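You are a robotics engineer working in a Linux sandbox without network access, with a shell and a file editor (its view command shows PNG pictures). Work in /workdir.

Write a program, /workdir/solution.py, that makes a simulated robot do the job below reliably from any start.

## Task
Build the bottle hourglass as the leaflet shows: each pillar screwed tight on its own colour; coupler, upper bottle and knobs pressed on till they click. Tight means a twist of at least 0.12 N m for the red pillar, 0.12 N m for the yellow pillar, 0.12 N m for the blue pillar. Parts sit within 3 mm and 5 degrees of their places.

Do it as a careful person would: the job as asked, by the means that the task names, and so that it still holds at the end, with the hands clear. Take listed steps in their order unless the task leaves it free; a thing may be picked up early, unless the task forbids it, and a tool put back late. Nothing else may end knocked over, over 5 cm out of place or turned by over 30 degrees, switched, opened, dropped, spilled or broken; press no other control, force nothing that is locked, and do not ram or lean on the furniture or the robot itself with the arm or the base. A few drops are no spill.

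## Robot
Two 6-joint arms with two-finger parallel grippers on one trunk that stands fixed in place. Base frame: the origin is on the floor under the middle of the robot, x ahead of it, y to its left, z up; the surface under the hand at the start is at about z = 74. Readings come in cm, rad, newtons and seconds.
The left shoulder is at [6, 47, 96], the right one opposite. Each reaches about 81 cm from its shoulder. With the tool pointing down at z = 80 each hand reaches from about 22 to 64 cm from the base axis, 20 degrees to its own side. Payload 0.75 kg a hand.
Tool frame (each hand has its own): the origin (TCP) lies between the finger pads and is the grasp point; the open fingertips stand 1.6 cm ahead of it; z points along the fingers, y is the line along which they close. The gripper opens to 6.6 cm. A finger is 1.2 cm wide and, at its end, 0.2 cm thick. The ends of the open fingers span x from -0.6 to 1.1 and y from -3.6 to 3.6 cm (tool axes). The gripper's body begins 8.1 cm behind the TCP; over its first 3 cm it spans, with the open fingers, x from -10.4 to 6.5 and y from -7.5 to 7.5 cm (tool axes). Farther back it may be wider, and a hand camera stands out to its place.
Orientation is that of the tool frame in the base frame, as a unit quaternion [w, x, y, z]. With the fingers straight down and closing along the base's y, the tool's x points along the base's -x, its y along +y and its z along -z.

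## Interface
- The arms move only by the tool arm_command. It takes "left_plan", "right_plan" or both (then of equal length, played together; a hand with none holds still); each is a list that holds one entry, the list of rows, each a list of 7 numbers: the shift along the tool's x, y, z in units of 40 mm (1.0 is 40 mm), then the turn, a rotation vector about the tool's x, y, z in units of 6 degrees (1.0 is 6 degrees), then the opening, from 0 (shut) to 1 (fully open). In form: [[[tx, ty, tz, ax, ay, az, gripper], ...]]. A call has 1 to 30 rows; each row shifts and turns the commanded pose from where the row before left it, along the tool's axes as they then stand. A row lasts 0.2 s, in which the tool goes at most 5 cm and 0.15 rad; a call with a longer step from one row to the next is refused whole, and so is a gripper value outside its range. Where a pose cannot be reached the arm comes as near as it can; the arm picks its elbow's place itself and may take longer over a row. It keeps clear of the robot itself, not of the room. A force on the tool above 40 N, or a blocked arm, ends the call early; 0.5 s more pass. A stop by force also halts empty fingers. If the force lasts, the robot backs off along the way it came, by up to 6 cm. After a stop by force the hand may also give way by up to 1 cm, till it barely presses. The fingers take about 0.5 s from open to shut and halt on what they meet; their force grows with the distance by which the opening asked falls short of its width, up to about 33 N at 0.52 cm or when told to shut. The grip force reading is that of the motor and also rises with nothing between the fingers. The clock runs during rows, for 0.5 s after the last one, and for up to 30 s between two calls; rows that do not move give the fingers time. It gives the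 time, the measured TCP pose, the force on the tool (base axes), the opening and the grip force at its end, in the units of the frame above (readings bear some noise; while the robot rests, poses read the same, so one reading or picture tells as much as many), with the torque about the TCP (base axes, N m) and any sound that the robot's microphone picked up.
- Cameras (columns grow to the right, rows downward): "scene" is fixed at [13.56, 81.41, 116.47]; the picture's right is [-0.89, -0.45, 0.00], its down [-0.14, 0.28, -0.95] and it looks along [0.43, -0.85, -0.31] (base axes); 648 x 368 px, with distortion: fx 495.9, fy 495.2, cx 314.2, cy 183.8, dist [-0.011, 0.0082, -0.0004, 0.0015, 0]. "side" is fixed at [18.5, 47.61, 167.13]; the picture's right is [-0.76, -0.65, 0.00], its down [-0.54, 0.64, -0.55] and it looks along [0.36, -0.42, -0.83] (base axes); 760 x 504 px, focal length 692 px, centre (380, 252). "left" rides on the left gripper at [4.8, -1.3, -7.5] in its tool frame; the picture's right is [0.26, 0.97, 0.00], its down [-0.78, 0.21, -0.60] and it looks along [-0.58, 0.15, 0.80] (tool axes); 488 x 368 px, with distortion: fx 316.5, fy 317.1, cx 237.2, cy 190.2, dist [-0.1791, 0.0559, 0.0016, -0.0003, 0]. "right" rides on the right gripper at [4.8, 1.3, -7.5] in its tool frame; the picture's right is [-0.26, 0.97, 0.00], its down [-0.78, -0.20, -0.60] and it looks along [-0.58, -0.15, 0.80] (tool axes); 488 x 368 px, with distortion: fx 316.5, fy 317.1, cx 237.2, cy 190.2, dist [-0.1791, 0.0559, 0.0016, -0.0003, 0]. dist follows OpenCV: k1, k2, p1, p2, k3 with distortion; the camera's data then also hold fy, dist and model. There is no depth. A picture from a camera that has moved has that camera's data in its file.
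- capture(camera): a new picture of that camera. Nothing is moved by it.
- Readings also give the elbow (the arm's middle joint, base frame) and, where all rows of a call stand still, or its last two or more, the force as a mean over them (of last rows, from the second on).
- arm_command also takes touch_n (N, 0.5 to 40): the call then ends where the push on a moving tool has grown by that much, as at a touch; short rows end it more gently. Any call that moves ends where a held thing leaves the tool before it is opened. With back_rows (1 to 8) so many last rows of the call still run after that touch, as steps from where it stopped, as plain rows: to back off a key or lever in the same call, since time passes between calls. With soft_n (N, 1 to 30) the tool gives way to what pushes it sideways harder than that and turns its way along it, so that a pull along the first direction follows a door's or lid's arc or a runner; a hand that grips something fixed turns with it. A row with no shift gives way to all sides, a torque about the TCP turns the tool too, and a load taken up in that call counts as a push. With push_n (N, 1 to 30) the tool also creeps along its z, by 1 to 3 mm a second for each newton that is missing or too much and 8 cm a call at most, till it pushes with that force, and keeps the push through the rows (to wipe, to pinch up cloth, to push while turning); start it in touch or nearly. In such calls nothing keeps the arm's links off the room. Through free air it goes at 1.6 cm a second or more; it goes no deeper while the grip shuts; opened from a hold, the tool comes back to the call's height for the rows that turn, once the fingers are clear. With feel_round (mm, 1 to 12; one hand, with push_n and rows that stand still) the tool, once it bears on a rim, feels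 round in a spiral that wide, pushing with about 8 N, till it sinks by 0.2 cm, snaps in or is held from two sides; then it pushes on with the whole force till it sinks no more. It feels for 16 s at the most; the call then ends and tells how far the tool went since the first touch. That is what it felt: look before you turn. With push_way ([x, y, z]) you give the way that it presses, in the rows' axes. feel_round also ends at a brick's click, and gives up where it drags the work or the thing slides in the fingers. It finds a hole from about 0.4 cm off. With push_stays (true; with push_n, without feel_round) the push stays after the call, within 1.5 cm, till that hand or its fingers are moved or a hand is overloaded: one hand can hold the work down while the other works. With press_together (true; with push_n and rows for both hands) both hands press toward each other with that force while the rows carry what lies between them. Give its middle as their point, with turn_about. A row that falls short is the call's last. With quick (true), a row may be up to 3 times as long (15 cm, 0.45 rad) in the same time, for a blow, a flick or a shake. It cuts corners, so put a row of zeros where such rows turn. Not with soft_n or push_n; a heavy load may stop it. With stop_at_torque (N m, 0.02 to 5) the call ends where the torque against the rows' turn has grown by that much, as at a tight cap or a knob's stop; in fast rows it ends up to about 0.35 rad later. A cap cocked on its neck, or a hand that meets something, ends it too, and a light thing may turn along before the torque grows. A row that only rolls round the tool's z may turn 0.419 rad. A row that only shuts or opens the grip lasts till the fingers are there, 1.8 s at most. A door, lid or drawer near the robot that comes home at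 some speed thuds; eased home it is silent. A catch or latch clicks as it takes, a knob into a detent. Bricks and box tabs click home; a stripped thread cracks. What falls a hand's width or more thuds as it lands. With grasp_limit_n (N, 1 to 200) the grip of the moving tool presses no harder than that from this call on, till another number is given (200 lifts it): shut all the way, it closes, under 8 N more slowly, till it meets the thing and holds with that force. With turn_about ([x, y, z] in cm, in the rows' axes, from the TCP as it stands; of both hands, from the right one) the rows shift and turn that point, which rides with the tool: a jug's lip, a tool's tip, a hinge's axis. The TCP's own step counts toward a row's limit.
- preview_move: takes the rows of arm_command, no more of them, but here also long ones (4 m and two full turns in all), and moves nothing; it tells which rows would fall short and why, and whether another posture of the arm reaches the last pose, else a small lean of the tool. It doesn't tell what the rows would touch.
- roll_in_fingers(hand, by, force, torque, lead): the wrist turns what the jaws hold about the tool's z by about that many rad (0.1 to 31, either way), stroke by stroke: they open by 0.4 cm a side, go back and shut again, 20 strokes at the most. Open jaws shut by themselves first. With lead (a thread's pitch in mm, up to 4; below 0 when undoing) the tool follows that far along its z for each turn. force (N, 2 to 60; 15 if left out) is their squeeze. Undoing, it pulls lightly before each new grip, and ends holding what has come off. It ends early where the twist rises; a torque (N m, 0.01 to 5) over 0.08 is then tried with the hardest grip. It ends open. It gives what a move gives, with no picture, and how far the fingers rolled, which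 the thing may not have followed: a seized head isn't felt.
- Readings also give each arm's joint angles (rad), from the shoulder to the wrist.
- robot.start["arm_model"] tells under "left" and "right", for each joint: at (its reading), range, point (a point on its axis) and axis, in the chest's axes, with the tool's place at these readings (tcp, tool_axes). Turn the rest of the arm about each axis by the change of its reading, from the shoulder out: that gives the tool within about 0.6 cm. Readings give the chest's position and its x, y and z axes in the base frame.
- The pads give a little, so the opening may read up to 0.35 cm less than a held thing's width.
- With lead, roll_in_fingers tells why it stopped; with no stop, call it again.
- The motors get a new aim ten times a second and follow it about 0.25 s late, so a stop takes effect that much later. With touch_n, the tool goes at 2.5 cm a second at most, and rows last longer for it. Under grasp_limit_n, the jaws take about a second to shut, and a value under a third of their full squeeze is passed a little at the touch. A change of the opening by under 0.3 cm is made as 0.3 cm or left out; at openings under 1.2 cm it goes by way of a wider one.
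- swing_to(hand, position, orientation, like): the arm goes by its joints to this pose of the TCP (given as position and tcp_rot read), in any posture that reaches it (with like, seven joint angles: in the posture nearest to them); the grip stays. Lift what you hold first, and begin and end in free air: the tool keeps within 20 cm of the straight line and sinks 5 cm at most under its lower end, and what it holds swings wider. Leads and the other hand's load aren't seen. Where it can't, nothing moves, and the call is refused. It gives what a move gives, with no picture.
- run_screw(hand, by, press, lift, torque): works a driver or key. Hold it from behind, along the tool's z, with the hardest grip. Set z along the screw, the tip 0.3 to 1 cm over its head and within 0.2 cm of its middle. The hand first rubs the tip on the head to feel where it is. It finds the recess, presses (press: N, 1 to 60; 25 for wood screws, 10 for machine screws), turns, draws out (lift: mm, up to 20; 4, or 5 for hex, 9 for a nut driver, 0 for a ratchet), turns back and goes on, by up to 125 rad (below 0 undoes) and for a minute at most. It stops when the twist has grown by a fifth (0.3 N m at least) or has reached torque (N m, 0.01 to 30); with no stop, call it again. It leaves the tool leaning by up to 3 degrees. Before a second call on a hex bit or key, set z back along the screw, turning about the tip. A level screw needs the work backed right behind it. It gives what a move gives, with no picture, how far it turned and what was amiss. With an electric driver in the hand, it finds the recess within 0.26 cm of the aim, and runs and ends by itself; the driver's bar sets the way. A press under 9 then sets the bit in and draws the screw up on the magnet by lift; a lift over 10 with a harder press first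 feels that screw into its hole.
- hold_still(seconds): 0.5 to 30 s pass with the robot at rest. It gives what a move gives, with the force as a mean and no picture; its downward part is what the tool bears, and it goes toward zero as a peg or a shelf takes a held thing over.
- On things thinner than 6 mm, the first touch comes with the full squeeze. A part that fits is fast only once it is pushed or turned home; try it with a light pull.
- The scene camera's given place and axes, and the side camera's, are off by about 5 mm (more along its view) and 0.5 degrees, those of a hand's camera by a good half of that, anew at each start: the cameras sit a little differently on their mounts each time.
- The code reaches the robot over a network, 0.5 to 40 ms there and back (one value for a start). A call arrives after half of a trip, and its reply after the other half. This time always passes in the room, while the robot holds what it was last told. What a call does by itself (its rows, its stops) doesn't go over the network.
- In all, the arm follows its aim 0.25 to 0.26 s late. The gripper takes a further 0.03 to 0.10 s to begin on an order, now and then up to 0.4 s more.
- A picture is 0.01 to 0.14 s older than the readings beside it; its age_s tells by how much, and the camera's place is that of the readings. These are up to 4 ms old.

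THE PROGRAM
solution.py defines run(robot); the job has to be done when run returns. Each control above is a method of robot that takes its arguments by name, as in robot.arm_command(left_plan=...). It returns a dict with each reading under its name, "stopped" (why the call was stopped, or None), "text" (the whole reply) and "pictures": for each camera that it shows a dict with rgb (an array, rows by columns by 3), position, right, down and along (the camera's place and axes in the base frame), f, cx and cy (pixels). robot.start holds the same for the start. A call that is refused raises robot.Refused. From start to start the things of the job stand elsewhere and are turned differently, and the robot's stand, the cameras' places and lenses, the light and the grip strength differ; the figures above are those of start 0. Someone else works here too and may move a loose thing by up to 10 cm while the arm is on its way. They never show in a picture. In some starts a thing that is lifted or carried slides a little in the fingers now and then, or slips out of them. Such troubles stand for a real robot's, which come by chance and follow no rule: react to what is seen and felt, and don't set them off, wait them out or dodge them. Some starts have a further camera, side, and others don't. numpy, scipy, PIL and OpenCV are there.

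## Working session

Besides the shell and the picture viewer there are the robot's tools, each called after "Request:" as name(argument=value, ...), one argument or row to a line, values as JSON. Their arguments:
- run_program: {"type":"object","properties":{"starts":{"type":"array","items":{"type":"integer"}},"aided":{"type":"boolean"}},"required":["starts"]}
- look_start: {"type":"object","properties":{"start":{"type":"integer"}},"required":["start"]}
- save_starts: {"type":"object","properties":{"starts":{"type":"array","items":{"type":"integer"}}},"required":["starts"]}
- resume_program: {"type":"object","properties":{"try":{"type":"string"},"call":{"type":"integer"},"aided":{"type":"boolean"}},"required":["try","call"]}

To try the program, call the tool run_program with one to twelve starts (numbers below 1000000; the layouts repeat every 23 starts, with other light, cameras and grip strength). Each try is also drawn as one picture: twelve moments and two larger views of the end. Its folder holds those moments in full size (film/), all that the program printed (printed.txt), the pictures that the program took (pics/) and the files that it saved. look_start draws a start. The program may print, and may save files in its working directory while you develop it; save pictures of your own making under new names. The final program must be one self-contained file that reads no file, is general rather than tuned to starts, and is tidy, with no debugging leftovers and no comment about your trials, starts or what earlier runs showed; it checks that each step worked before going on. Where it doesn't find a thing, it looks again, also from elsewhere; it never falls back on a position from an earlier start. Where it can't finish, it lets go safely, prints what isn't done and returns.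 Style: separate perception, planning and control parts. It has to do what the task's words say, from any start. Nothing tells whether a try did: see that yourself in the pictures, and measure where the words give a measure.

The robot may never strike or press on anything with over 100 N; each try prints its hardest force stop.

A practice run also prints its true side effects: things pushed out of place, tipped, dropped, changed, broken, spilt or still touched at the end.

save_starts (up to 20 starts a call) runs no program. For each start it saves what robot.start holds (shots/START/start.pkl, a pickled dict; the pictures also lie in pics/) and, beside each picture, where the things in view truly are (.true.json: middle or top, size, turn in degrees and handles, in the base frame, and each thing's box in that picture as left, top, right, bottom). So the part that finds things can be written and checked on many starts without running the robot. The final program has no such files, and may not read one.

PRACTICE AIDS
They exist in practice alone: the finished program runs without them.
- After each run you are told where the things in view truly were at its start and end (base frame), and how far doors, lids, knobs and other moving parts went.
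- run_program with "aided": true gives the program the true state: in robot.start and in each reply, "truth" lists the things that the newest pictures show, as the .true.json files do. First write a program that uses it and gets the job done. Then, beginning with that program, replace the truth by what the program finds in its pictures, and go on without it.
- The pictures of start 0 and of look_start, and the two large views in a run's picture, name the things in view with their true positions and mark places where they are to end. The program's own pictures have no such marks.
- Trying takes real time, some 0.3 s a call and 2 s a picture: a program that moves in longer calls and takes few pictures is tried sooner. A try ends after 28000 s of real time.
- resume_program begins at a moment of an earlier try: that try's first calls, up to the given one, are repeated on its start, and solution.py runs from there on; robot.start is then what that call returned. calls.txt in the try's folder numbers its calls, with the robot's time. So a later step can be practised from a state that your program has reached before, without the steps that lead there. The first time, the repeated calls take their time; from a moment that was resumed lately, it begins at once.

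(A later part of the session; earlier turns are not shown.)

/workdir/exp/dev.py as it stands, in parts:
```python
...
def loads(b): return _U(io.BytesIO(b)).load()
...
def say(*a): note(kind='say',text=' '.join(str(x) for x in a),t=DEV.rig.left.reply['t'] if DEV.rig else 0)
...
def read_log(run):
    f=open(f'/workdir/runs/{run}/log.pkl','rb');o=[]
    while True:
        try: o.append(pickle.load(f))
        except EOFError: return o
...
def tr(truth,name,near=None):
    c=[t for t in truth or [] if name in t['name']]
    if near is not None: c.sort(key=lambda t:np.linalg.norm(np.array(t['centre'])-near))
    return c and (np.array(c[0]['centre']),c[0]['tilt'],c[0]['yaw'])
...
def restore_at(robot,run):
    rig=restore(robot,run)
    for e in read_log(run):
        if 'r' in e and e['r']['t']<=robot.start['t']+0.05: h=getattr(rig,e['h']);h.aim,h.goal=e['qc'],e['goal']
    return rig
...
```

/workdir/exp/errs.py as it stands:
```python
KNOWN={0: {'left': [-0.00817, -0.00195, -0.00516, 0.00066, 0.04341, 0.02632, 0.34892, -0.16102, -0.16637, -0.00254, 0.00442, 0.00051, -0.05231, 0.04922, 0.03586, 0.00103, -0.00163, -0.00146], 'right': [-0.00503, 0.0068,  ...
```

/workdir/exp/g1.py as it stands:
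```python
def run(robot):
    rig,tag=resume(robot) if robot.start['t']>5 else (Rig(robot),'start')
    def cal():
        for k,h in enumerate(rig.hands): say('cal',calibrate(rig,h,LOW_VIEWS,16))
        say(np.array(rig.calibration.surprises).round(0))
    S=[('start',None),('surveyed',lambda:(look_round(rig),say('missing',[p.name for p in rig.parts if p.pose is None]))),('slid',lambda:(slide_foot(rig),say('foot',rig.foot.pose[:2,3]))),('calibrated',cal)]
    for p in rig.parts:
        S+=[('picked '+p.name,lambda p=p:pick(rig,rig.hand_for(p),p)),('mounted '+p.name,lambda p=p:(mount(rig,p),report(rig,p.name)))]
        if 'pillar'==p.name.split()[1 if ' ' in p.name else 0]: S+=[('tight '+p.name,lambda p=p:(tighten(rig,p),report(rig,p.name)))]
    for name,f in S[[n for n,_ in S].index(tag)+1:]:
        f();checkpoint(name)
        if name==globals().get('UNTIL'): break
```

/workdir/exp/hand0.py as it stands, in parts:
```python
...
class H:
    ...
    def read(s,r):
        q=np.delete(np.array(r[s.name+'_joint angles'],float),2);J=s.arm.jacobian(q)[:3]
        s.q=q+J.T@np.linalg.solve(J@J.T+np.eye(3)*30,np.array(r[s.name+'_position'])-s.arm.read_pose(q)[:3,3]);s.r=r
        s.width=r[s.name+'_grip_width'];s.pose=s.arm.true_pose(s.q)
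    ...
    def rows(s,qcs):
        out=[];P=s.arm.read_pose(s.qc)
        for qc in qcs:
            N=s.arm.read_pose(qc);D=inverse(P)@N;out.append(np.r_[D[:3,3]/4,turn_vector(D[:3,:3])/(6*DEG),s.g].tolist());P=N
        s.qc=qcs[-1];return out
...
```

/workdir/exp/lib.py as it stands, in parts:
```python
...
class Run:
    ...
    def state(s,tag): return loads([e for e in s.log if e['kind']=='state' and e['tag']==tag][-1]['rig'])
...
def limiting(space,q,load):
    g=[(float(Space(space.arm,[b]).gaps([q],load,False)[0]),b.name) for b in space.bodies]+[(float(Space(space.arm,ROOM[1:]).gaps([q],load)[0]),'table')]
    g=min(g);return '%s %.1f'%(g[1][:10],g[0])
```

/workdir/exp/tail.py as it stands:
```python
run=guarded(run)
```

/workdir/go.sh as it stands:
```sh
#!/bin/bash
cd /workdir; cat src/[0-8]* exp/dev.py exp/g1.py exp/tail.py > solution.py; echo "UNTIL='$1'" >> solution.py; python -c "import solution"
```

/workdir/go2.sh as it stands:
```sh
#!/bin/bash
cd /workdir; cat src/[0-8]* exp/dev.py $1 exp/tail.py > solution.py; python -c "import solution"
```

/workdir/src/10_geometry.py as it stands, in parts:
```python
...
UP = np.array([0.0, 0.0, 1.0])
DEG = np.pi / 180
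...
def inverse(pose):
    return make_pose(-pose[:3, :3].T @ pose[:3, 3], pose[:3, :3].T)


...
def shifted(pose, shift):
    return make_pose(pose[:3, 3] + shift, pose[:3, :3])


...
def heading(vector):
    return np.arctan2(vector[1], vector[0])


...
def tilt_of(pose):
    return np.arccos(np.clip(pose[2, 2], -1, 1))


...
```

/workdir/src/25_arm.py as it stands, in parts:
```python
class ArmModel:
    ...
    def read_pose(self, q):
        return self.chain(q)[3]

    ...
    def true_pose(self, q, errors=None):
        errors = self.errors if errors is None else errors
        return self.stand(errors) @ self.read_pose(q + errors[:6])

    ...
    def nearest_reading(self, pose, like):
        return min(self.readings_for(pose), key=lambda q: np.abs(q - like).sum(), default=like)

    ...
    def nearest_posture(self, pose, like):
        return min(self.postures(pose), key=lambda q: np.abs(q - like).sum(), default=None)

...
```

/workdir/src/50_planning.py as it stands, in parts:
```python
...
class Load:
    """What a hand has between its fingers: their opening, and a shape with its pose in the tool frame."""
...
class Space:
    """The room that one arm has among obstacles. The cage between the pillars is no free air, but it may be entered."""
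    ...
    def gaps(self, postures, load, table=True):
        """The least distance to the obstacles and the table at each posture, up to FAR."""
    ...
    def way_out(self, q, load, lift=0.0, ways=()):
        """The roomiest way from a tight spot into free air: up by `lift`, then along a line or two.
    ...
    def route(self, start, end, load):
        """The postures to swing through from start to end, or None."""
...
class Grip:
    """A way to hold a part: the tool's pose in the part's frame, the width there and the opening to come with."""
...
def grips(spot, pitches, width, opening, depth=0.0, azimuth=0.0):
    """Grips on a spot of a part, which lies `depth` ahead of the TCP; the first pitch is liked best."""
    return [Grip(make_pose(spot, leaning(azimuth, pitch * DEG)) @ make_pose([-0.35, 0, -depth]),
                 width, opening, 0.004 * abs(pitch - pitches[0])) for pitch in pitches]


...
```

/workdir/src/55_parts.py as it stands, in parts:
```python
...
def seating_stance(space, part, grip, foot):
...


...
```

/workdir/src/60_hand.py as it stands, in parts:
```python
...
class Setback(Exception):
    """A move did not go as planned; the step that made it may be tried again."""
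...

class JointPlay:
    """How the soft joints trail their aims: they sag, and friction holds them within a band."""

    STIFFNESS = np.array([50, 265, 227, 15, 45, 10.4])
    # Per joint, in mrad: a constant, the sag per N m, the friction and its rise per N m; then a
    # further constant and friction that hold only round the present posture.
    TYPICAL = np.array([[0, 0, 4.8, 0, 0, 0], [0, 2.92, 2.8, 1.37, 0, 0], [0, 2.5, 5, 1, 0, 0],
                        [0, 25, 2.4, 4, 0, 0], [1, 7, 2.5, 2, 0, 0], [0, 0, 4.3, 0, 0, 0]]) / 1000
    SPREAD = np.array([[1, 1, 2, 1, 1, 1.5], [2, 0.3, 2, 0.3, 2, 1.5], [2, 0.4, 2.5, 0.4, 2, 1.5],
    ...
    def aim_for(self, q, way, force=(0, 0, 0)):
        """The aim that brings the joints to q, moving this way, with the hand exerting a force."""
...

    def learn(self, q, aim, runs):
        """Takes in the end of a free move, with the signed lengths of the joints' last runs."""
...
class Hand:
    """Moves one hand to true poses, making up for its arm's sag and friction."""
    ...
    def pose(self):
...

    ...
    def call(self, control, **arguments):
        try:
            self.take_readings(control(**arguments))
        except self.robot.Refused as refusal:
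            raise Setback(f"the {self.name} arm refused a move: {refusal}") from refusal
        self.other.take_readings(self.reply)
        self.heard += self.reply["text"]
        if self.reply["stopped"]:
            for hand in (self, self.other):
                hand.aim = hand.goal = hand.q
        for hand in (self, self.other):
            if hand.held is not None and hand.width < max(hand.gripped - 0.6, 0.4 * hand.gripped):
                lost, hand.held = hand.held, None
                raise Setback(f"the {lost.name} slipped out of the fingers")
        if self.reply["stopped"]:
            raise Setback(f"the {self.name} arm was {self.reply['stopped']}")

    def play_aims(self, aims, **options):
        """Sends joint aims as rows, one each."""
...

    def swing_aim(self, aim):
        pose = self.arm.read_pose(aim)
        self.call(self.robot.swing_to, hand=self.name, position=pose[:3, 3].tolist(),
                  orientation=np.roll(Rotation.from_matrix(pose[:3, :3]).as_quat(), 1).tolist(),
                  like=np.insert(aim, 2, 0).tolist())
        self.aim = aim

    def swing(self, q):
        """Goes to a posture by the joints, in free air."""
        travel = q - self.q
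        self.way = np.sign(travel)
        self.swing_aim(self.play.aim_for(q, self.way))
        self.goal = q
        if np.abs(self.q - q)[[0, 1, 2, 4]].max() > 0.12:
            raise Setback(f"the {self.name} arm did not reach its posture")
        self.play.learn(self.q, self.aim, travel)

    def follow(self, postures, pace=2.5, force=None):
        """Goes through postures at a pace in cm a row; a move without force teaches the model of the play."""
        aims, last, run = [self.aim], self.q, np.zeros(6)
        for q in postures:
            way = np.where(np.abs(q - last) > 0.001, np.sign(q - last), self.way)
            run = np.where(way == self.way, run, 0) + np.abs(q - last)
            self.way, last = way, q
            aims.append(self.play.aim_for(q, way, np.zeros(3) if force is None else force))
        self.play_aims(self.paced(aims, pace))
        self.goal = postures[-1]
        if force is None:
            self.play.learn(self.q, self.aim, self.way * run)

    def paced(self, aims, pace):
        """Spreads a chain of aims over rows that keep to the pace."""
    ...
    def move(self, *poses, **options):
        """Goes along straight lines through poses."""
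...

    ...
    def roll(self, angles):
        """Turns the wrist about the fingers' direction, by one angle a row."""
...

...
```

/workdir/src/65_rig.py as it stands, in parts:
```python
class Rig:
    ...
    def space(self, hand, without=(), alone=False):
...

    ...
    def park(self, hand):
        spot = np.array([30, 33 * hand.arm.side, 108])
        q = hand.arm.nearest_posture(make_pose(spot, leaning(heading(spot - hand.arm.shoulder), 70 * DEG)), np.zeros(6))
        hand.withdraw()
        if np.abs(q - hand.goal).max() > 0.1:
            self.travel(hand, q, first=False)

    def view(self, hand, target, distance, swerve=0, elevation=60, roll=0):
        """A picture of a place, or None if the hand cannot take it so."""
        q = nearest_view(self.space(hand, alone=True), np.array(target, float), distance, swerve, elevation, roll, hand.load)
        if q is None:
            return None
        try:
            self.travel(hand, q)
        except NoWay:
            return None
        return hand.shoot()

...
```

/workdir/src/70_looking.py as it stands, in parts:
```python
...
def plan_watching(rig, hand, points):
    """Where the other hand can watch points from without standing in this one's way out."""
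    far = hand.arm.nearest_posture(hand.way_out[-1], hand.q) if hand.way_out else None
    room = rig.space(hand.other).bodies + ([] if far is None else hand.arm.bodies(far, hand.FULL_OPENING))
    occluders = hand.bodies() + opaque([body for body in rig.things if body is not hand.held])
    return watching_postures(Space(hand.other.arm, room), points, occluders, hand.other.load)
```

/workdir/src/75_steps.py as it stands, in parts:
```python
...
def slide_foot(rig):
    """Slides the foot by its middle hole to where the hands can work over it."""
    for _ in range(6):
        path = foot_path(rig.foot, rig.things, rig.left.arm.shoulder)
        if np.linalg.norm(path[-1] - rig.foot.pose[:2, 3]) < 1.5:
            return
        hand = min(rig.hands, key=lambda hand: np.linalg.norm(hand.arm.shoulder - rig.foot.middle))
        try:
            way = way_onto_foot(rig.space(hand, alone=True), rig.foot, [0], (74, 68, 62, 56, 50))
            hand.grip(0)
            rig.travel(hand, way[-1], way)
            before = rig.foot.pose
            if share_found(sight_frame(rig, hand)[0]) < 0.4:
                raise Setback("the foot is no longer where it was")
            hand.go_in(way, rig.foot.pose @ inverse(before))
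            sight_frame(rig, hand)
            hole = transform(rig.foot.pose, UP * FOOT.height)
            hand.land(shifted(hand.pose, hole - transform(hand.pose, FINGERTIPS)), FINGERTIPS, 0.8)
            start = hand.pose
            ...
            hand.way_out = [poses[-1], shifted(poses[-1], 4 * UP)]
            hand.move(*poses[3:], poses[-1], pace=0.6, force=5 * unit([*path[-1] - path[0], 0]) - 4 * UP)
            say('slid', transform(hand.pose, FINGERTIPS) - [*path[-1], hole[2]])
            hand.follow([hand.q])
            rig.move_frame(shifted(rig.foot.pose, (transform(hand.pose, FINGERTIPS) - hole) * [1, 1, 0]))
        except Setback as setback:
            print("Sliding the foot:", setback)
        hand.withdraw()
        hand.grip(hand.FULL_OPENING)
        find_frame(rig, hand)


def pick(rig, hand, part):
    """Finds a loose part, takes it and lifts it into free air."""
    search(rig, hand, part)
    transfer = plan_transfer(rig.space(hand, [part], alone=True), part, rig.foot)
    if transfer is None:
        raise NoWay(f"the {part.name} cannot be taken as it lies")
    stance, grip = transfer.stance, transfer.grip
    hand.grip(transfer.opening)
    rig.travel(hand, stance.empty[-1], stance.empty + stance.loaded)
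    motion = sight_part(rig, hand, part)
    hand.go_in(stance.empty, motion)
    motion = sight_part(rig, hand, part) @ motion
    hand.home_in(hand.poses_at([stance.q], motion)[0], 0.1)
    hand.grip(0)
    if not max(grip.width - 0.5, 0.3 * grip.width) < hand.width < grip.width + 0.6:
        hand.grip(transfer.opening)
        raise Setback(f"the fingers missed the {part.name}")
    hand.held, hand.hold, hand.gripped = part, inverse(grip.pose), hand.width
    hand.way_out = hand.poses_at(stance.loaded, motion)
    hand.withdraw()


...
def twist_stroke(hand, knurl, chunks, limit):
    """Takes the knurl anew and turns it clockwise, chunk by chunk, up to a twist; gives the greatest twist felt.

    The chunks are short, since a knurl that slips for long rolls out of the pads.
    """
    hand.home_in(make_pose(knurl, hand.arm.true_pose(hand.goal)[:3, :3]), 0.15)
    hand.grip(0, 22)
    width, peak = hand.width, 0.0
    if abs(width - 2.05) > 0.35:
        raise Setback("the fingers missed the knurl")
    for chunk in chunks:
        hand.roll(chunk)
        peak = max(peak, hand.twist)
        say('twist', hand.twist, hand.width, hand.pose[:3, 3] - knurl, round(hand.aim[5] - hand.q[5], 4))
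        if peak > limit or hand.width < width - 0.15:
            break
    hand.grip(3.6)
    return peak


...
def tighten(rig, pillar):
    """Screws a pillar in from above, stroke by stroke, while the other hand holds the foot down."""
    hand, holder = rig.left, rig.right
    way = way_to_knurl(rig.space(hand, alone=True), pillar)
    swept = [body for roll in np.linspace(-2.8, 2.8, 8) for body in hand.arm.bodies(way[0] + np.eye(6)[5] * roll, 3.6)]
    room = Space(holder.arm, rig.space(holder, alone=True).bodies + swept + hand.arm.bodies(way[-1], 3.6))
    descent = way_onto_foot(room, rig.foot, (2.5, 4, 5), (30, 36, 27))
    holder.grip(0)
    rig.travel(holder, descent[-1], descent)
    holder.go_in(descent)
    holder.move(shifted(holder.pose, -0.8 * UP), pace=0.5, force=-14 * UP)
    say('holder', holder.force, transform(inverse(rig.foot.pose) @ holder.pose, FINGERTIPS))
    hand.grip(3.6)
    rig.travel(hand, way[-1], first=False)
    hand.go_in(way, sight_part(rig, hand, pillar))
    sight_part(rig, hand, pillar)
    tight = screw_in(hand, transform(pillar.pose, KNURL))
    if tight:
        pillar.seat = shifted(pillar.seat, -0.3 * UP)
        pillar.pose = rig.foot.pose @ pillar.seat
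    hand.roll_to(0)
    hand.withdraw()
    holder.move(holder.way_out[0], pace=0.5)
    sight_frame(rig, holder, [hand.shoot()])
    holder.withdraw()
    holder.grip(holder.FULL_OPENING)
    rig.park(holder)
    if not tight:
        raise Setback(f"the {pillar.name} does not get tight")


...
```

```bash
cd /workdir; python tools/says.py '042_*' | grep -v 'twist 0.\(0\|1[0-3]\|1 \)'
```

```text
== 042_start0
 463 holder [-2.2 -4.9 20.4] [ 1.82 -1.13 2.76]
 533 twist 0.26 2.09 [-0.32 0.01 -0.06] -0.0081
 539 twist 0.28 2.05 [-0.1 -0.21 0.06] -0.0096
 540 twist 0.31 2.05 [-0.13 -0.21 0.06] -0.0046
 552 TRUTH blue pillar (([32.8, 4.3, 75.1]), 0, -163.0) [('red pill', [1.6, -5.3, 11.7], 0, 52.0), ('yellow p', [3.8, 4.1, 11.7], 0, 69.0), ('blue pil', [-5.5, 1.3, 11.7], 0, 15.0)]
 552 # tight blue pillar (call 72, pic 3)
 568 # picked lower cup (call 85, pic 7)
 570 SETBACK the right arm refused a move: it found no way there; nothing moved
 570 EXC m(self.play.aim_for(q, self.way)) / ~~~~~~~~~~~~~~^^^^^^^^^^^^^^^^^^^^^^^^^^^^^^^^ / File "solution.py", line 1519, in swing_aim / self.call(self.robot.swing_to, hand=self.name, position=pose[:3, 3].tolist(), / ~~~~~~~~~^^^^^^^^^^^^^^^^^^^^^^^^^^^^^^^^^^^^^^^^^^^^^^^^^^^^^^^^^^^^^^^^^^^^ / orientation=np.roll(Rotation.from_matrix(pose[:3, :3]).as_quat(), 1).tolist(), / ^^^^^^^^^^^^^^^^^^^^^^^^
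 570 cpu 6.497285736
 570 # end (call 87, pic 7)
```

```bash
cd /workdir; cat > exp/h3.py <<'EOF'
exec(open('/workdir/exp/lib.py').read())
for n in ('041_*','042_*'):
    R=Run(n)
    for e in R.pics: print(e['index'],e['h'],e['t'],tr(e['truth'],'foot'),tr(e['truth'],'blue'),loads(e['rig']).foot.pose[:2,3],heading(loads(e['rig']).foot.pose[:,0])/DEG)
rig=R.state('end');hand=rig.right;part=rig.parts[3]
grip = Grip(inverse(hand.hold), hand.width, part.grips[0].opening)
st=seating_stance(rig.space(hand, alone=True), part, grip, rig.foot)
r=rig.space(hand).route(hand.goal,st.loaded[-1],hand.load);print(hand.goal,r)
print(np.array([hand.arm.true_pose(q)[:3,3] for q in np.linspace(hand.goal,r[0],7)]))
print([e['r']['text'] for e in R.log if 'r' in e and ('crack' in e['r']['text'] or 'ound' in e['r']['text'])])
EOF
python exp/h3.py; tail -3 runs/042_start0/calls.txt | cut -c1-400;  python tools/says.py '042_*' | grep twist | cut -c1-50 | awk 'NR%4==1'
```

```text
0 left 432.3 (array([32.5,  5. , 75.1]), 0, -173.0) (array([26.2,  9. , 89.2]), 1, -128.0) [32.47  5.37] -80.44991241035653
1 right 437.8 (array([32.5,  5. , 75.1]), 0, -173.0) (array([27.2,  7.1, 87.6]), 1, -127.0) [32.51  5.36] -80.52476549053317
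2 right 442.1 (array([32.5,  5. , 75.1]), 0, -173.0) (array([27.2,  7.1, 87.6]), 1, -127.0) [32.51  5.36] -80.52476549053317
3 left 442.1 (array([32.5,  5. , 75.1]), 0, -173.0) (array([27.2,  7.1, 87.6]), 1, -127.0) [32.51  5.36] -80.52476549053317
4 right 451.6 (array([32.5,  5.1, 75.1]), 0, -173.0) (array([27.3,  7.2, 87.1]), 0, -127.0) [32.55  5.59] -81.8977256942369
5 left 451.6 (array([32.5,  5.1, 75.1]), 0, -173.0) (array([27.3,  7.2, 87.1]), 0, -127.0) [32.55  5.59] -81.8977256942369
6 left 468.1 (array([32.5,  5.1, 75.1]), 0, -173.0) (array([27.3,  7.2, 87.1]), 0, -127.0) [32.4   5.66] -81.95022034965267
7 left 469.8 (array([32.5,  5.1, 75.1]), 0, -173.0) (array([27.3,  7.2, 87.1]), 0, -127.0) [32.4   5.66] -81.95022034965267
8 right 550.5 (array([33. ,  4.4, 75.1]), 0, -165.0) (array([27.5,  5.9, 86.8]), 0, -116.0) [32.4   5.66] -81.95022034965267
9 right 552.3 (array([33. ,  4.4, 75.1]), 0, -165.0) (array([27.5,  5.9, 86.8]), 0, -116.0) [32.4   5.66] -81.95022034965267
10 right 558.1 (array([33. ,  4.4, 75.1]), 0, -165.0) (array([27.5,  5.9, 86.8]), 0, -116.0) [32.4   5.66] -81.95022034965267
11 right 559.4 (array([33. ,  4.4, 75.1]), 0, -165.0) (array([27.5,  5.9, 86.8]), 0, -116.0) [32.4   5.66] -81.95022034965267
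0 left 468.4 (array([32.5,  5.1, 75.1]), 0, -173.0) (array([27.3,  7.3, 87.1]), 0, -132.0) [32.4   5.66] -81.95022034965267
1 left 470.1 (array([32.5,  5.1, 75.1]), 0, -173.0) (array([27.3,  7.3, 87.1]), 0, -132.0) [32.4   5.66] -81.95022034965267
2 left 545.4 (array([32.2,  5. , 75.1]), 0, -172.0) (array([27. ,  7.2, 86.8]), 0, -157.0) [32.4   5.66] -81.95022034965267
3 right 545.4 (array([32.2,  5. , 75.1]), 0, -172.0) (array([27. ,  7.2, 86.8]), 0, -157.0) [32.4   5.66] -81.95022034965267
4 right 554.3 (array([32.8,  4.3, 75.1]), 0, -163.0) (array([27.3,  5.6, 86.8]), 0, -148.0) [32.17  5.55] -81.07410152358264
5 right 556.1 (array([32.8,  4.3, 75.1]), 0, -163.0) (array([27.3,  5.6, 86.8]), 0, -148.0) [32.17  5.55] -81.07410152358264
6 right 562.2 (array([32.8,  4.3, 75.1]), 0, -163.0) (array([27.3,  5.6, 86.8]), 0, -148.0) [32.17  5.55] -81.07410152358264
7 right 563.6 (array([32.8,  4.3, 75.1]), 0, -163.0) (array([27.3,  5.6, 86.8]), 0, -148.0) [32.17  5.55] -81.07410152358264
[-0.    0.54  2.13 -0.63 -0.52  0.3 ] [array([ 0.68,  0.22,  1.73,  0.96,  1.29, -1.46]), array([ 0.8 ,  0.84,  0.68,  0.96,  1.53, -1.46])]
[[ 56.12 -41.4   81.08]
 [ 56.69 -39.86  81.7 ]
 [ 55.05 -35.95  82.51]
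 [ 51.33 -29.65  84.04]
 [ 45.56 -21.72  87.24]
 [ 37.88 -13.78  92.92]
 [ 28.79  -7.96 101.21]]
[]
462 566.3 s arm_command
463 567.8 s arm_command
464 569.5 s swing_to
 476 twist 0.11 2.05 [-0.02 0.13 0.06] -0.0078
 481 twist 0.07 2.05 [-0.04 0.1 0.05] -0.0048
 494 twist 0.09 2.05 [-0. 0.05 -0.11] -0.0037
 498 twist 0.12 2.05 [-0. 0.13 -0.17] -0.0077
 511 twist 0.08 2.05 [-0.17 -0.15 0.28] -0.0007
 516 twist 0.05 2.05 [-0.12 0.07 0.27] -0.0027
 529 twist 0.08 2.05 [-0.15 0.13 -0.06] -0.0021
 539 twist 0.28 2.05 [-0.1 -0.21 0.06] -0.0096
```

```bash
cd /workdir; cat > exp/h4.py <<'EOF'
def run(robot):
    rig=restore_at(robot,'042_start0');hand=rig.right;part=rig.parts[3]
    hand.held,hand.hold,hand.gripped=part,loads([e for e in read_log('042_start0') if e['kind']=='state'][-1]['rig']).right.hold,0.22;hand.opening=0
    q0=hand.goal;q1=np.array([ 0.68,  0.22,  1.73,  0.96,  1.29, -1.46])
    def t(name,q):
        try: hand.swing(q);say(name,'ok',hand.q-q);return True
        except Setback as e: say(name,e);return False
    if t('full',q1): return
    for s in (0.75,0.5,0.25,0.1):
        if t(s,q0+s*(q1-q0)): break
    else:
        hand.move(shifted(hand.pose,4*UP))
    t('rest',q1)
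    t('next',np.array([ 0.8 ,  0.84,  0.68,  0.96,  1.53, -1.46]))
EOF
./go2.sh exp/h4.py
```

```text
(no output)
```

Request:
resume_program(
  try="042_start0",
  call=464,
)

```text
start 0: the program ran to its end; ended at 571 s after 6 calls; force stops 0; side effects: hourglass cup0 is still touched; picture: runs/043_start0/film.png
truly, at the start (base frame, cm): hourglass foot middle [48.5, -2.0, 75.1], turned -175.0 degrees; brass collar middle [55.7, 34.2, 75.0], turned -33.0 degrees; brass collar middle [52.1, 29.6, 75.0], turned 156.0 degrees; brass collar middle [59.3, 28.3, 75.0], turned 40.0 degrees; three-armed yoke middle [51.6, 18.5, 76.0], turned 90.0 degrees; cork cup middle [56.2, -39.0, 75.7], turned 158.0 degrees; cork cup middle [44.2, -34.7, 75.7], turned -88.0 degrees; sand-filled mini bottle middle [58.0, -21.0, 79.1], turned -74.0 degrees; red pillar middle [65.0, 24.0, 86.0], turned -90.0 degrees; ball knob middle [60.5, 20.6, 75.7], turned -84.0 degrees; yellow pillar middle [65.0, 16.0, 86.0], turned -90.0 degrees; ball knob middle [39.0, 24.1, 75.1], turned 58.0 degrees; blue pillar middle [65.0, 32.0, 86.0], turned -90.0 degrees; ball knob middle [64.8, 38.4, 75.1], turned -118.0 degrees; neck coupler middle [64.7, -35.6, 76.1], turned -172.0 degrees; empty mini bottle middle [60.6, -29.7, 79.1], turned -83.0 degrees
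truly, at the end (base frame, cm): hourglass foot middle [32.8, 4.3, 75.1], turned -163.0 degrees; brass collar middle [55.7, 34.2, 75.0], turned -33.0 degrees; brass collar middle [52.1, 29.6, 75.0], turned 156.0 degrees; brass collar middle [59.3, 28.3, 75.0], turned 40.0 degrees; three-armed yoke middle [51.6, 18.5, 76.0], turned 90.0 degrees; cork cup middle [54.4, -37.1, 79.5], turned 150.0 degrees; cork cup middle [44.2, -34.7, 75.7], turned -88.0 degrees; sand-filled mini bottle middle [58.0, -21.0, 79.1], turned -74.0 degrees; red pillar middle [34.4, -1.0, 86.8], turned -111.0 degrees; ball knob middle [60.5, 20.6, 75.7], turned -84.0 degrees; yellow pillar middle [36.6, 8.4, 86.8], turned -94.0 degrees; ball knob middle [39.0, 24.1, 75.1], turned 58.0 degrees; blue pillar middle [27.3, 5.6, 86.8], turned -148.0 degrees; ball knob middle [64.8, 38.4, 75.1], turned -118.0 degrees; empty mini bottle middle [60.6, -29.7, 79.1], turned -83.0 degrees; hourglass bottles tray middle [53.2, -27.4, 76.1], turned -88.0 degrees
restored state end 569.5 569.5
```

```bash
cd /workdir; python tools/says.py '043_*'
```

```text
== 043_start0
 570 SETBACK the right arm refused a move: it found no way there; nothing moved
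 570 full the right arm refused a move: it found no way there; nothing moved
 570 SETBACK the right arm refused a move: it found no way there; nothing moved
 570 0.75 the right arm refused a move: it found no way there; nothing moved
 570 SETBACK the right arm refused a move: it found no way there; nothing moved
 570 0.5 the right arm refused a move: it found no way there; nothing moved
 571 0.25 ok [ 0. -0. 0. 0.03 -0. -0.03]
 571 SETBACK the right arm refused a move: it found no way there; nothing moved
 571 rest the right arm refused a move: it found no way there; nothing moved
 571 SETBACK the right arm refused a move: it found no way there; nothing moved
 571 next the right arm refused a move: it found no way there; nothing moved
 571 cpu 0.65754427
 571 # end (call 6, pic -1)
```

```bash
cd /workdir; cat > exp/h5.py <<'EOF'
exec(open('/workdir/exp/lib.py').read())
for n in ('028_start0','029_*','035_*','037_*','041_*'):
    R=Run(n);last={}
    for e in R.log:
        if 'r' in e:
            h=e['h']
            if e['kind']=='swing' and h in last and last[h][4]*e['q'][4]<0: print(n,h,last[h],e['q'],e['r'][h+'_grip_width'])
            last[h]=e['q']
R=Run('042_*');rig=R.state('end');hand=rig.right
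sp=rig.space(hand);sp.FAR=8
for q in np.linspace(hand.goal,[ 0.68,  0.22,  1.73,  0.96,  1.29, -1.46],13):
    Space.FAR=8
    print(q,hand.arm.true_pose(q)[:3,3],limiting(sp,q,hand.load),round(tilt_of(hand.arm.true_pose(q)@hand.hold)/DEG))
EOF
python exp/h5.py | tail -32
```

```text
035_* left [ 1.07  0.24  2.19 -0.07 -0.47  0.02] [ 1.07  0.34  1.55 -0.01  1.21 -0.02] 3.46
035_* left [ 0.28  0.35  1.37  0.28  1.21 -0.71] [ 0.39  0.23  1.89 -0.73 -0.3   0.54] 3.35
035_* right [ 0.68  0.24  1.39  0.55  1.58 -1.48] [ 1.19  0.2   1.96  0.55 -0.01 -0.41] 0.0
035_* left [ 0.87  0.09  2.41 -0.17 -0.5   0.09] [ 0.91  0.17  1.81 -0.    1.13 -0.03] 3.42
035_* left [ 0.03  0.39  1.3   0.31  1.25 -0.79] [ 0.22  0.4   2.22 -0.16 -0.65  0.09] 3.56
037_* left [ 0.03  0.39  1.3   0.3   1.25 -0.78] [ 0.23  0.4   2.23 -0.12 -0.65  0.06] 3.56
041_* right [ 0.7   0.64  1.74  1.08  0.98 -2.07] [ 1.04  0.06  2.3  -0.29 -0.23  0.17] 0.0
041_* left [ 1.03  0.07  2.52 -0.23 -0.6   0.11] [ 1.1  -0.28  2.33 -0.01  1.05 -0.02] 3.67
041_* right [ 1.05  0.08  2.29 -0.3  -0.25  0.15] [ 0.53 -0.49  2.02 -0.04  1.32 -0.  ] 6.59
041_* right [ 0.21  0.49  1.82 -0.12  0.54  0.5 ] [ 0.02  0.47  2.06 -0.62 -0.43  0.32] 2.3
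[-0.    0.54  2.13 -0.63 -0.52  0.3 ] [ 56.12 -41.4   81.08] tray wall 3.0 1
[ 0.06  0.52  2.09 -0.5  -0.37  0.16] [ 56.69 -40.91  81.37] tray wall 3.0 8
[ 0.11  0.49  2.06 -0.37 -0.22  0.01] [ 56.69 -39.89  81.69] tray wall 3.2 15
[ 0.17  0.46  2.03 -0.23 -0.07 -0.14] [ 56.15 -38.26  82.05] tray wall 3.5 20
[ 0.23  0.43  1.99 -0.1   0.08 -0.28] [ 55.07 -36.01  82.5 ] tray wall 4.2 24
[ 0.28  0.41  1.96  0.03  0.23 -0.43] [ 53.47 -33.15  83.11] tray floor 4.9 28
[ 0.34  0.38  1.93  0.16  0.38 -0.58] [ 51.36 -29.73  84.02] tray floor 5.9 31
[ 0.4   0.35  1.9   0.3   0.53 -0.73] [ 48.75 -25.9   85.34] tray wall 7.2 32
[ 0.45  0.33  1.86  0.43  0.69 -0.87] [ 45.63 -21.82  87.21] arm 8.0 32
[ 0.51  0.3   1.83  0.56  0.84 -1.02] [ 42.04 -17.73  89.7 ] arm 8.0 31
[ 0.57  0.27  1.8   0.69  0.99 -1.17] [ 38.   -13.89  92.88] arm 8.0 27
[ 0.62  0.25  1.76  0.83  1.14 -1.31] [ 33.61 -10.57  96.72] red pillar 7.7 22
[ 0.68  0.22  1.73  0.96  1.29 -1.46] [ 28.96  -8.04 101.15] arm 8.0 17
```

```bash
cd /workdir; cat > exp/h4.py <<'EOF'
def run(robot):
    rig=restore_at(robot,'042_start0');hand=rig.right;part=rig.parts[3]
    hand.held,hand.hold,hand.gripped=part,loads([e for e in read_log('042_start0') if e['kind']=='state'][-1]['rig']).right.hold,0.22;hand.opening=0
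    q0=hand.goal;q1=np.array([ 0.68,  0.22,  1.73,  0.96,  1.29, -1.46]);P=hand.pose
    def t(name,q):
        try: hand.swing(q);say(name,'ok',q,hand.pose[:3,3],round(tilt_of(part.pose)/DEG));return True
        except Setback as e: say(name,'REFUSED',q);return False
    at=lambda s:hand.arm.nearest_posture(shifted(P,s),q0)
    t('side',at([-5,12,3])) and t('back',q0)
    qu=at([0,0,15]);t('up',qu) or hand.move(shifted(P,15*UP))
    t('roll',qu+[0,0,0,0,0,0.8]) and t('back',qu)
    t('cross',qu+0.5*(q1-q0)) and t('back',qu)
    t('full',q1) and t('back',qu)
    t('low half',q0+0.5*(q1-q0))
EOF
./go2.sh exp/h4.py
```

```text
(no output)
```

Request:
resume_program(
  try="042_start0",
  call=464,
)

```text
start 0: the program ran to its end; ended at 577 s after 8 calls; force stops 0; side effects: hourglass cup0 is still touched; picture: runs/044_start0/film.png
truly, at the start (base frame, cm): hourglass foot middle [48.5, -2.0, 75.1], turned -175.0 degrees; brass collar middle [55.7, 34.2, 75.0], turned -33.0 degrees; brass collar middle [52.1, 29.6, 75.0], turned 156.0 degrees; brass collar middle [59.3, 28.3, 75.0], turned 40.0 degrees; three-armed yoke middle [51.6, 18.5, 76.0], turned 90.0 degrees; cork cup middle [56.2, -39.0, 75.7], turned 158.0 degrees; cork cup middle [44.2, -34.7, 75.7], turned -88.0 degrees; sand-filled mini bottle middle [58.0, -21.0, 79.1], turned -74.0 degrees; red pillar middle [65.0, 24.0, 86.0], turned -90.0 degrees; ball knob middle [60.5, 20.6, 75.7], turned -84.0 degrees; yellow pillar middle [65.0, 16.0, 86.0], turned -90.0 degrees; ball knob middle [39.0, 24.1, 75.1], turned 58.0 degrees; blue pillar middle [65.0, 32.0, 86.0], turned -90.0 degrees; ball knob middle [64.8, 38.4, 75.1], turned -118.0 degrees; neck coupler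 middle [64.7, -35.6, 76.1], turned -172.0 degrees; empty mini bottle middle [60.6, -29.7, 79.1], turned -83.0 degrees
truly, at the end (base frame, cm): hourglass foot middle [32.8, 4.3, 75.1], turned -163.0 degrees; brass collar middle [55.7, 34.2, 75.0], turned -33.0 degrees; brass collar middle [52.1, 29.6, 75.0], turned 156.0 degrees; brass collar middle [59.3, 28.3, 75.0], turned 40.0 degrees; three-armed yoke middle [51.6, 18.5, 76.0], turned 90.0 degrees; cork cup middle [55.1, -39.4, 94.4], turned 148.0 degrees; cork cup middle [44.2, -34.7, 75.7], turned -88.0 degrees; sand-filled mini bottle middle [58.0, -21.0, 79.1], turned -74.0 degrees; red pillar middle [34.4, -1.0, 86.8], turned -111.0 degrees; ball knob middle [60.5, 20.6, 75.7], turned -84.0 degrees; yellow pillar middle [36.6, 8.4, 86.8], turned -94.0 degrees; ball knob middle [39.0, 24.1, 75.1], turned 58.0 degrees; blue pillar middle [27.3, 5.6, 86.8], turned -148.0 degrees; ball knob middle [64.8, 38.4, 75.1], turned -118.0 degrees; empty mini bottle middle [60.6, -29.7, 79.1], turned -83.0 degrees; hourglass bottles tray middle [53.2, -27.4, 76.1], turned -88.0 degrees
restored state end 569.5 569.5
```

```bash
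cd /workdir; python tools/says.py '044_*' | grep -v SETBACK
```

```text
== 044_start0
 571 side ok [ 0.39 0.4 2.24 0.01 -0.44 -0.03] [ 50.96 -29.26 83.96] 1
 572 back ok [-0. 0.54 2.13 -0.63 -0.52 0.3 ] [ 56.11 -41.54 81.08] 1
 574 up ok [ 0. 0.14 2.06 -1.55 -0.26 1.3 ] [ 56.03 -41.09 96.08] 2
 576 roll ok [ 0. 0.14 2.06 -1.55 -0.26 2.1 ] [ 55.97 -41.17 95.94] 38
 577 back ok [ 0. 0.14 2.06 -1.55 -0.26 1.3 ] [ 56.33 -41.21 96.49] 1
 577 cross REFUSED [ 0.34 -0.02 1.87 -0.76 0.65 0.42]
 577 full REFUSED [ 0.68 0.22 1.73 0.96 1.29 -1.46]
 577 low half REFUSED [ 0.34 0.38 1.93 0.16 0.38 -0.58]
 577 cpu 0.5417507
 577 # end (call 8, pic -1)
```

```bash
cd /workdir; cat > exp/h4.py <<'EOF'
def run(robot):
    rig=restore_at(robot,'042_start0');hand=rig.right;part=rig.parts[3]
    hand.held,hand.hold,hand.gripped=part,loads([e for e in read_log('042_start0') if e['kind']=='state'][-1]['rig']).right.hold,0.22;hand.opening=0
    q0=hand.goal;q1=np.array([ 0.68,  0.22,  1.73,  0.96,  1.29, -1.46]);P=hand.pose
    def t(name,q):
        q=np.array(q,float)
        try: hand.swing(q);say(name,'ok',q,hand.pose[:3,3],round(tilt_of(part.pose)/DEG));return True
        except Setback as e: say(name,'REFUSED',q);return False
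    a=np.array([0.2,0.1,2.0,-0.2,-0.2,0]);t('up',a)
    for v in (-0.05,0.05,0.2,0.4,0.6,0.9): t('q5',np.r_[a[:4],v,0])
    t('back',a)
    for v in (1.2,0.9,0.6,0.4,0.2): 
        if t('jump',np.r_[a[:4],v,0]): break
    hand.follow(list(np.linspace(hand.goal,np.r_[a[:4],0.6,0],8)));say('rows',hand.q)
    t('full',q1);t('next',[ 0.8 ,  0.84,  0.68,  0.96,  1.53, -1.46]);t('back',a)
EOF
./go2.sh exp/h4.py
```

```text
(no output)
```

Request:
resume_program(
  try="042_start0",
  call=464,
)

```text
start 0: the program ran to its end; ended at 586 s after 14 calls; force stops 0; side effects: hourglass cup0 is still touched; picture: runs/045_start0/film.png
truly, at the start (base frame, cm): hourglass foot middle [48.5, -2.0, 75.1], turned -175.0 degrees; brass collar middle [55.7, 34.2, 75.0], turned -33.0 degrees; brass collar middle [52.1, 29.6, 75.0], turned 156.0 degrees; brass collar middle [59.3, 28.3, 75.0], turned 40.0 degrees; three-armed yoke middle [51.6, 18.5, 76.0], turned 90.0 degrees; cork cup middle [56.2, -39.0, 75.7], turned 158.0 degrees; cork cup middle [44.2, -34.7, 75.7], turned -88.0 degrees; sand-filled mini bottle middle [58.0, -21.0, 79.1], turned -74.0 degrees; red pillar middle [65.0, 24.0, 86.0], turned -90.0 degrees; ball knob middle [60.5, 20.6, 75.7], turned -84.0 degrees; yellow pillar middle [65.0, 16.0, 86.0], turned -90.0 degrees; ball knob middle [39.0, 24.1, 75.1], turned 58.0 degrees; blue pillar middle [65.0, 32.0, 86.0], turned -90.0 degrees; ball knob middle [64.8, 38.4, 75.1], turned -118.0 degrees; neck coupler middle [64.7, -35.6, 76.1], turned -172.0 degrees; empty mini bottle middle [60.6, -29.7, 79.1], turned -83.0 degrees
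truly, at the end (base frame, cm): hourglass foot middle [32.8, 4.3, 75.1], turned -163.0 degrees; brass collar middle [55.7, 34.2, 75.0], turned -33.0 degrees; brass collar middle [52.1, 29.6, 75.0], turned 156.0 degrees; brass collar middle [59.3, 28.3, 75.0], turned 40.0 degrees; three-armed yoke middle [51.6, 18.5, 76.0], turned 90.0 degrees; cork cup middle [32.4, 4.9, 100.2], turned -98.0 degrees; cork cup middle [44.2, -34.7, 75.7], turned -88.0 degrees; sand-filled mini bottle middle [58.0, -21.0, 79.1], turned -74.0 degrees; red pillar middle [34.4, -1.0, 86.8], turned -111.0 degrees; ball knob middle [60.5, 20.6, 75.7], turned -84.0 degrees; yellow pillar middle [36.6, 8.4, 86.8], turned -94.0 degrees; ball knob middle [39.0, 24.1, 75.1], turned 58.0 degrees; blue pillar middle [27.3, 5.6, 86.8], turned -148.0 degrees; ball knob middle [64.8, 38.4, 75.1], turned -118.0 degrees; empty mini bottle middle [60.6, -29.7, 79.1], turned -83.0 degrees; frame parts tray middle [55.5, 24.0, 76.1], turned -90.0 degrees
restored state end 569.5 569.5
```

```bash
cd /workdir; python tools/says.py '045_*' | grep -v SETBACK
```

```text
== 045_start0
 571 up ok [ 0.2 0.1 2. -0.2 -0.2 0. ] [ 58.87 -35.69 104.59] 17
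 572 q5 ok [ 0.2 0.1 2. -0.2 -0.05 0. ] [ 57.89 -36.25 101.84] 11
 573 q5 ok [ 0.2 0.1 2. -0.2 0.05 0. ] [ 57.12 -36.83 100.04] 8
 574 q5 ok [ 0.2 0.1 2. -0.2 0.2 0. ] [ 55.56 -37.63 97.71] 11
 574 q5 ok [ 0.2 0.1 2. -0.2 0.4 0. ] [ 53.04 -38.73 94.95] 20
 575 q5 ok [ 0.2 0.1 2. -0.2 0.6 0. ] [ 49.71 -39.97 92.57] 31
 576 q5 ok [ 0.2 0.1 2. -0.2 0.9 0. ] [ 44.47 -41.81 90.83] 48
 578 back ok [ 0.2 0.1 2. -0.2 -0.2 0. ] [ 58.82 -35.84 104.4 ] 17
 578 jump REFUSED [ 0.2 0.1 2. -0.2 1.2 0. ]
 580 jump ok [ 0.2 0.1 2. -0.2 0.9 0. ] [ 44.51 -41.82 90.83] 48
 582 rows [ 0.2 0.1 2. -0.19 0.61 -0. ]
 584 full ok [ 0.68 0.22 1.73 0.96 1.29 -1.46] [ 28.96 -8. 101.12] 16
 586 next ok [ 0.8 0.84 0.68 0.96 1.53 -1.46] [ 34.7 6.46 102.46] 0
 586 back REFUSED [ 0.2 0.1 2. -0.2 -0.2 0. ]
 586 cpu 0.62226113
 586 # end (call 14, pic -1)
```

```bash
cd /workdir
python - <<'EOF'
s=open('src/60_hand.py').read()
a=s.index("    def swing_aim(self");b=s.index("    def follow(self")
s=s[:a]+'''    def swing(self, q):
        """Goes to a posture by the joints, in free air; where the robot finds no way itself, it is led by rows."""
        travel = q - self.q
        aim = self.play.aim_for(q, np.sign(travel))
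        pose = self.arm.read_pose(aim)
        try:
            self.call(self.robot.swing_to, hand=self.name, position=pose[:3, 3].tolist(),
                      orientation=np.roll(Rotation.from_matrix(pose[:3, :3]).as_quat(), 1).tolist(),
                      like=np.insert(aim, 2, 0).tolist())
        except Refusal:
            self.play_aims(self.paced(list(np.linspace(self.aim, aim, 20)), 3.0))
        self.aim, self.goal, self.way = aim, q, np.sign(travel)
        if np.abs(self.q - q)[[0, 1, 2, 4]].max() > 0.12:
            self.aim, self.goal = self.arm.nearest_reading(pose, self.q), self.q
            raise Setback(f"the {self.name} arm did not reach its posture")
        self.play.learn(self.q, self.aim, travel)

'''+s[b:]
s=s.replace('''class JointPlay:''','''class Refusal(Setback):
    """The robot did not take a move."""


class JointPlay:''')
s=s.replace('raise Setback(f"the {self.name} arm refused a move','raise Refusal(f"the {self.name} arm refused a move')
open('src/60_hand.py','w').write(s)

s=open('src/65_rig.py').read()
s=s.replace('''            self.travel(hand, q, first=False)

''','''            self.travel(hand, q, first=False)

    def open(self, hand, opening=Hand.FULL_OPENING):
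        """Sets the opening of empty fingers, at a place where they have the room."""
        if hand.held is None and opening != hand.opening:
            if self.space(hand).gaps([hand.q], Load(opening))[0] < 1.2:
                self.park(hand)
            hand.grip(opening)

''')
s=s.replace('''        """A picture of a place, or None if the hand cannot take it so."""
''','''        """A picture of a place, or None if the hand cannot take it so."""
        self.open(hand)
''')
open('src/65_rig.py','w').write(s)
s=open('src/75_steps.py').read()
s=s.replace("            hand.grip(0)\n            rig.travel(hand, way[-1], way)","            rig.open(hand, 0)\n            rig.travel(hand, way[-1], way)")
s=s.replace("        hand.grip(hand.FULL_OPENING)\n        find_frame","        find_frame")
s=s.replace("    hand.grip(transfer.opening)\n    rig.travel","    rig.open(hand, transfer.opening)\n    rig.travel")
s=s.replace("    holder.grip(0)\n","    rig.open(holder, 0)\n").replace("    hand.grip(3.6)\n    rig.travel","    rig.open(hand, 3.6)\n    rig.travel")
s=s.replace("    holder.grip(holder.FULL_OPENING)\n","")
open('src/75_steps.py','w').write(s)
s=open('src/70_looking.py').read()
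s=s.replace('''    far = hand.arm.nearest_posture(hand.way_out[-1]''','''    rig.open(hand.other)
    far = hand.arm.nearest_posture(hand.way_out[-1]''')
open('src/70_looking.py','w').write(s)
EOF
./go.sh 'mounted sand bottle'
```

```text
(no output)
```

Request:
resume_program(
  try="041_start0",
  call=378,
  aided=true,
)

```text
start 0: the program ran to its end; ended at 618 s after 119 calls; force stops 0; side effects: hourglass cup0 is still touched; picture: runs/046_start0/film.png
truly, at the start (base frame, cm): hourglass foot middle [48.5, -2.0, 75.1], turned -175.0 degrees; brass collar middle [55.7, 34.2, 75.0], turned -33.0 degrees; brass collar middle [52.1, 29.6, 75.0], turned 156.0 degrees; brass collar middle [59.3, 28.3, 75.0], turned 40.0 degrees; three-armed yoke middle [51.6, 18.5, 76.0], turned 90.0 degrees; cork cup middle [56.2, -39.0, 75.7], turned 158.0 degrees; cork cup middle [44.2, -34.7, 75.7], turned -88.0 degrees; sand-filled mini bottle middle [58.0, -21.0, 79.1], turned -74.0 degrees; red pillar middle [65.0, 24.0, 86.0], turned -90.0 degrees; ball knob middle [60.5, 20.6, 75.7], turned -84.0 degrees; yellow pillar middle [65.0, 16.0, 86.0], turned -90.0 degrees; ball knob middle [39.0, 24.1, 75.1], turned 58.0 degrees; blue pillar middle [65.0, 32.0, 86.0], turned -90.0 degrees; ball knob middle [64.8, 38.4, 75.1], turned -118.0 degrees; neck coupler middle [64.7, -35.6, 76.1], turned -172.0 degrees; empty mini bottle middle [60.6, -29.7, 79.1], turned -83.0 degrees
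truly, at the end (base frame, cm): hourglass foot middle [32.3, 5.0, 75.1], turned -172.0 degrees; brass collar middle [55.7, 34.2, 75.0], turned -33.0 degrees; brass collar middle [52.1, 29.6, 75.0], turned 156.0 degrees; brass collar middle [59.3, 28.3, 75.0], turned 40.0 degrees; three-armed yoke middle [51.6, 18.5, 76.0], turned 90.0 degrees; cork cup middle [32.3, 5.1, 77.3], turned -119.0 degrees; cork cup middle [44.2, -34.7, 75.7], turned -88.0 degrees; sand-filled mini bottle middle [58.0, -20.9, 79.1], turned -74.0 degrees; red pillar middle [33.1, -0.5, 86.8], turned -120.0 degrees; ball knob middle [60.5, 20.6, 75.7], turned -84.0 degrees; yellow pillar middle [36.7, 8.4, 86.8], turned -103.0 degrees; ball knob middle [39.0, 24.1, 75.1], turned 58.0 degrees; blue pillar middle [27.1, 7.1, 86.8], turned -143.0 degrees; ball knob middle [64.8, 38.4, 75.1], turned -118.0 degrees; empty mini bottle middle [60.6, -29.7, 79.1], turned -83.0 degrees; frame parts tray middle [55.5, 24.0, 76.1], turned -90.0 degrees
resumed /workdir/runs/041_start0 mounted blue pillar 0.0105
                         ~~~~~^^^^^^^
  File "solution.py", line 2001, in mount
    enter(rig, hand, part)
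    ~~~~~^^^^^^^^^^^^^^^^^
  File "solution.py", line 1975, in enter
    raise Setback(f"the {part.name} does not go onto its seat")
<run_path>.Setback: the lower cup does not go onto its seat
```

```bash
cd /workdir; python tools/says.py '046_*' | grep -v 'twist 0.\(0\|1[0-3]\|1 \)'
```

```text
== 046_start0
 463 holder [-3. -3.6 21.5] [ 1.78 -1.26 2.76]
 528 twist 0.21 2.05 [-0.23 -0.05 -0.03] -0.0174
 533 twist 0.18 2.09 [-0.02 -0.18 -0.02] -0.014
 534 twist 0.16 2.05 [-0.04 -0.22 -0.02] -0.012
 535 twist 0.28 2.05 [-0.08 -0.21 -0.03] -0.019
 536 twist 0.31 2.05 [-0.1 -0.29 -0.02] -0.013
 548 TRUTH blue pillar (([32.3, 5. , 75.1]), 0, -172.0) [('red pill', [0.8, -5.5, 11.7], 0, 52.0), ('yellow p', [4.4, 3.4, 11.7], 0, 69.0), ('blue pil', [-5.2, 2.1, 11.7], 0, 29.0)]
 548 # tight blue pillar (call 70, pic 3)
 566 # picked lower cup (call 85, pic 7)
 567 SETBACK the right arm refused a move: it found no way there; nothing moved
 592 enter [0. 0. 0.] [0. 0. 0.] [0.28 0.06 0.02]
 594 enter [0. 0. 0.] [0.14 0.03 0. ] [ 0. 0.02 -0.09]
 597 enter [0. 0. 0.] [0.14 0.04 0. ] [ 0.04 -0.04 -0.18]
 600 enter [0. 0. 0.] [0.16 0.02 0. ] [ 0.11 0.05 -0.11]
 603 enter [0.08 0. 0. ] [0.22 0.05 0. ] [ 0.04 0.07 -0.09]
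 606 enter [0.04 0.07 0. ] [0.2 0.08 0. ] [ 0.04 0.08 -0.08]
 609 enter [-0.04 0.07 0. ] [0.2 0.09 0. ] [-0. 0.01 -0.08]
 612 enter [-0.08 0. 0. ] [0.22 0.06 0. ] [-0.13 -0.04 -0.07]
 614 enter [-0.04 -0.07 0. ] [0.19 0.04 0. ] [-0.06 -0.05 -0.07]
 618 enter [ 0.04 -0.07 0. ] [0.18 0.05 0. ] [ 0.08 -0.06 -0.11]
 618 EXC Traceback (most recent call last): / File "solution.py", line 2181, in run / try: f(robot) / ~^^^^^^^ / File "solution.py", line 2222, in run / f();checkpoint(name) / ~^^ / File "solution.py", line 2219, in <lambda> / S+=[('picked '+p.name,lambda p=p:pick(rig,rig.hand_for(p),p)),('mounted '+p.name,lambda p=p:(mount(rig,p),report(rig,p.name)))] / ~~~~~^^^^^^^ / File "solution.py", line 2001, in
 618 cpu 7.651067066
 618 # end (call 119, pic 11)
```

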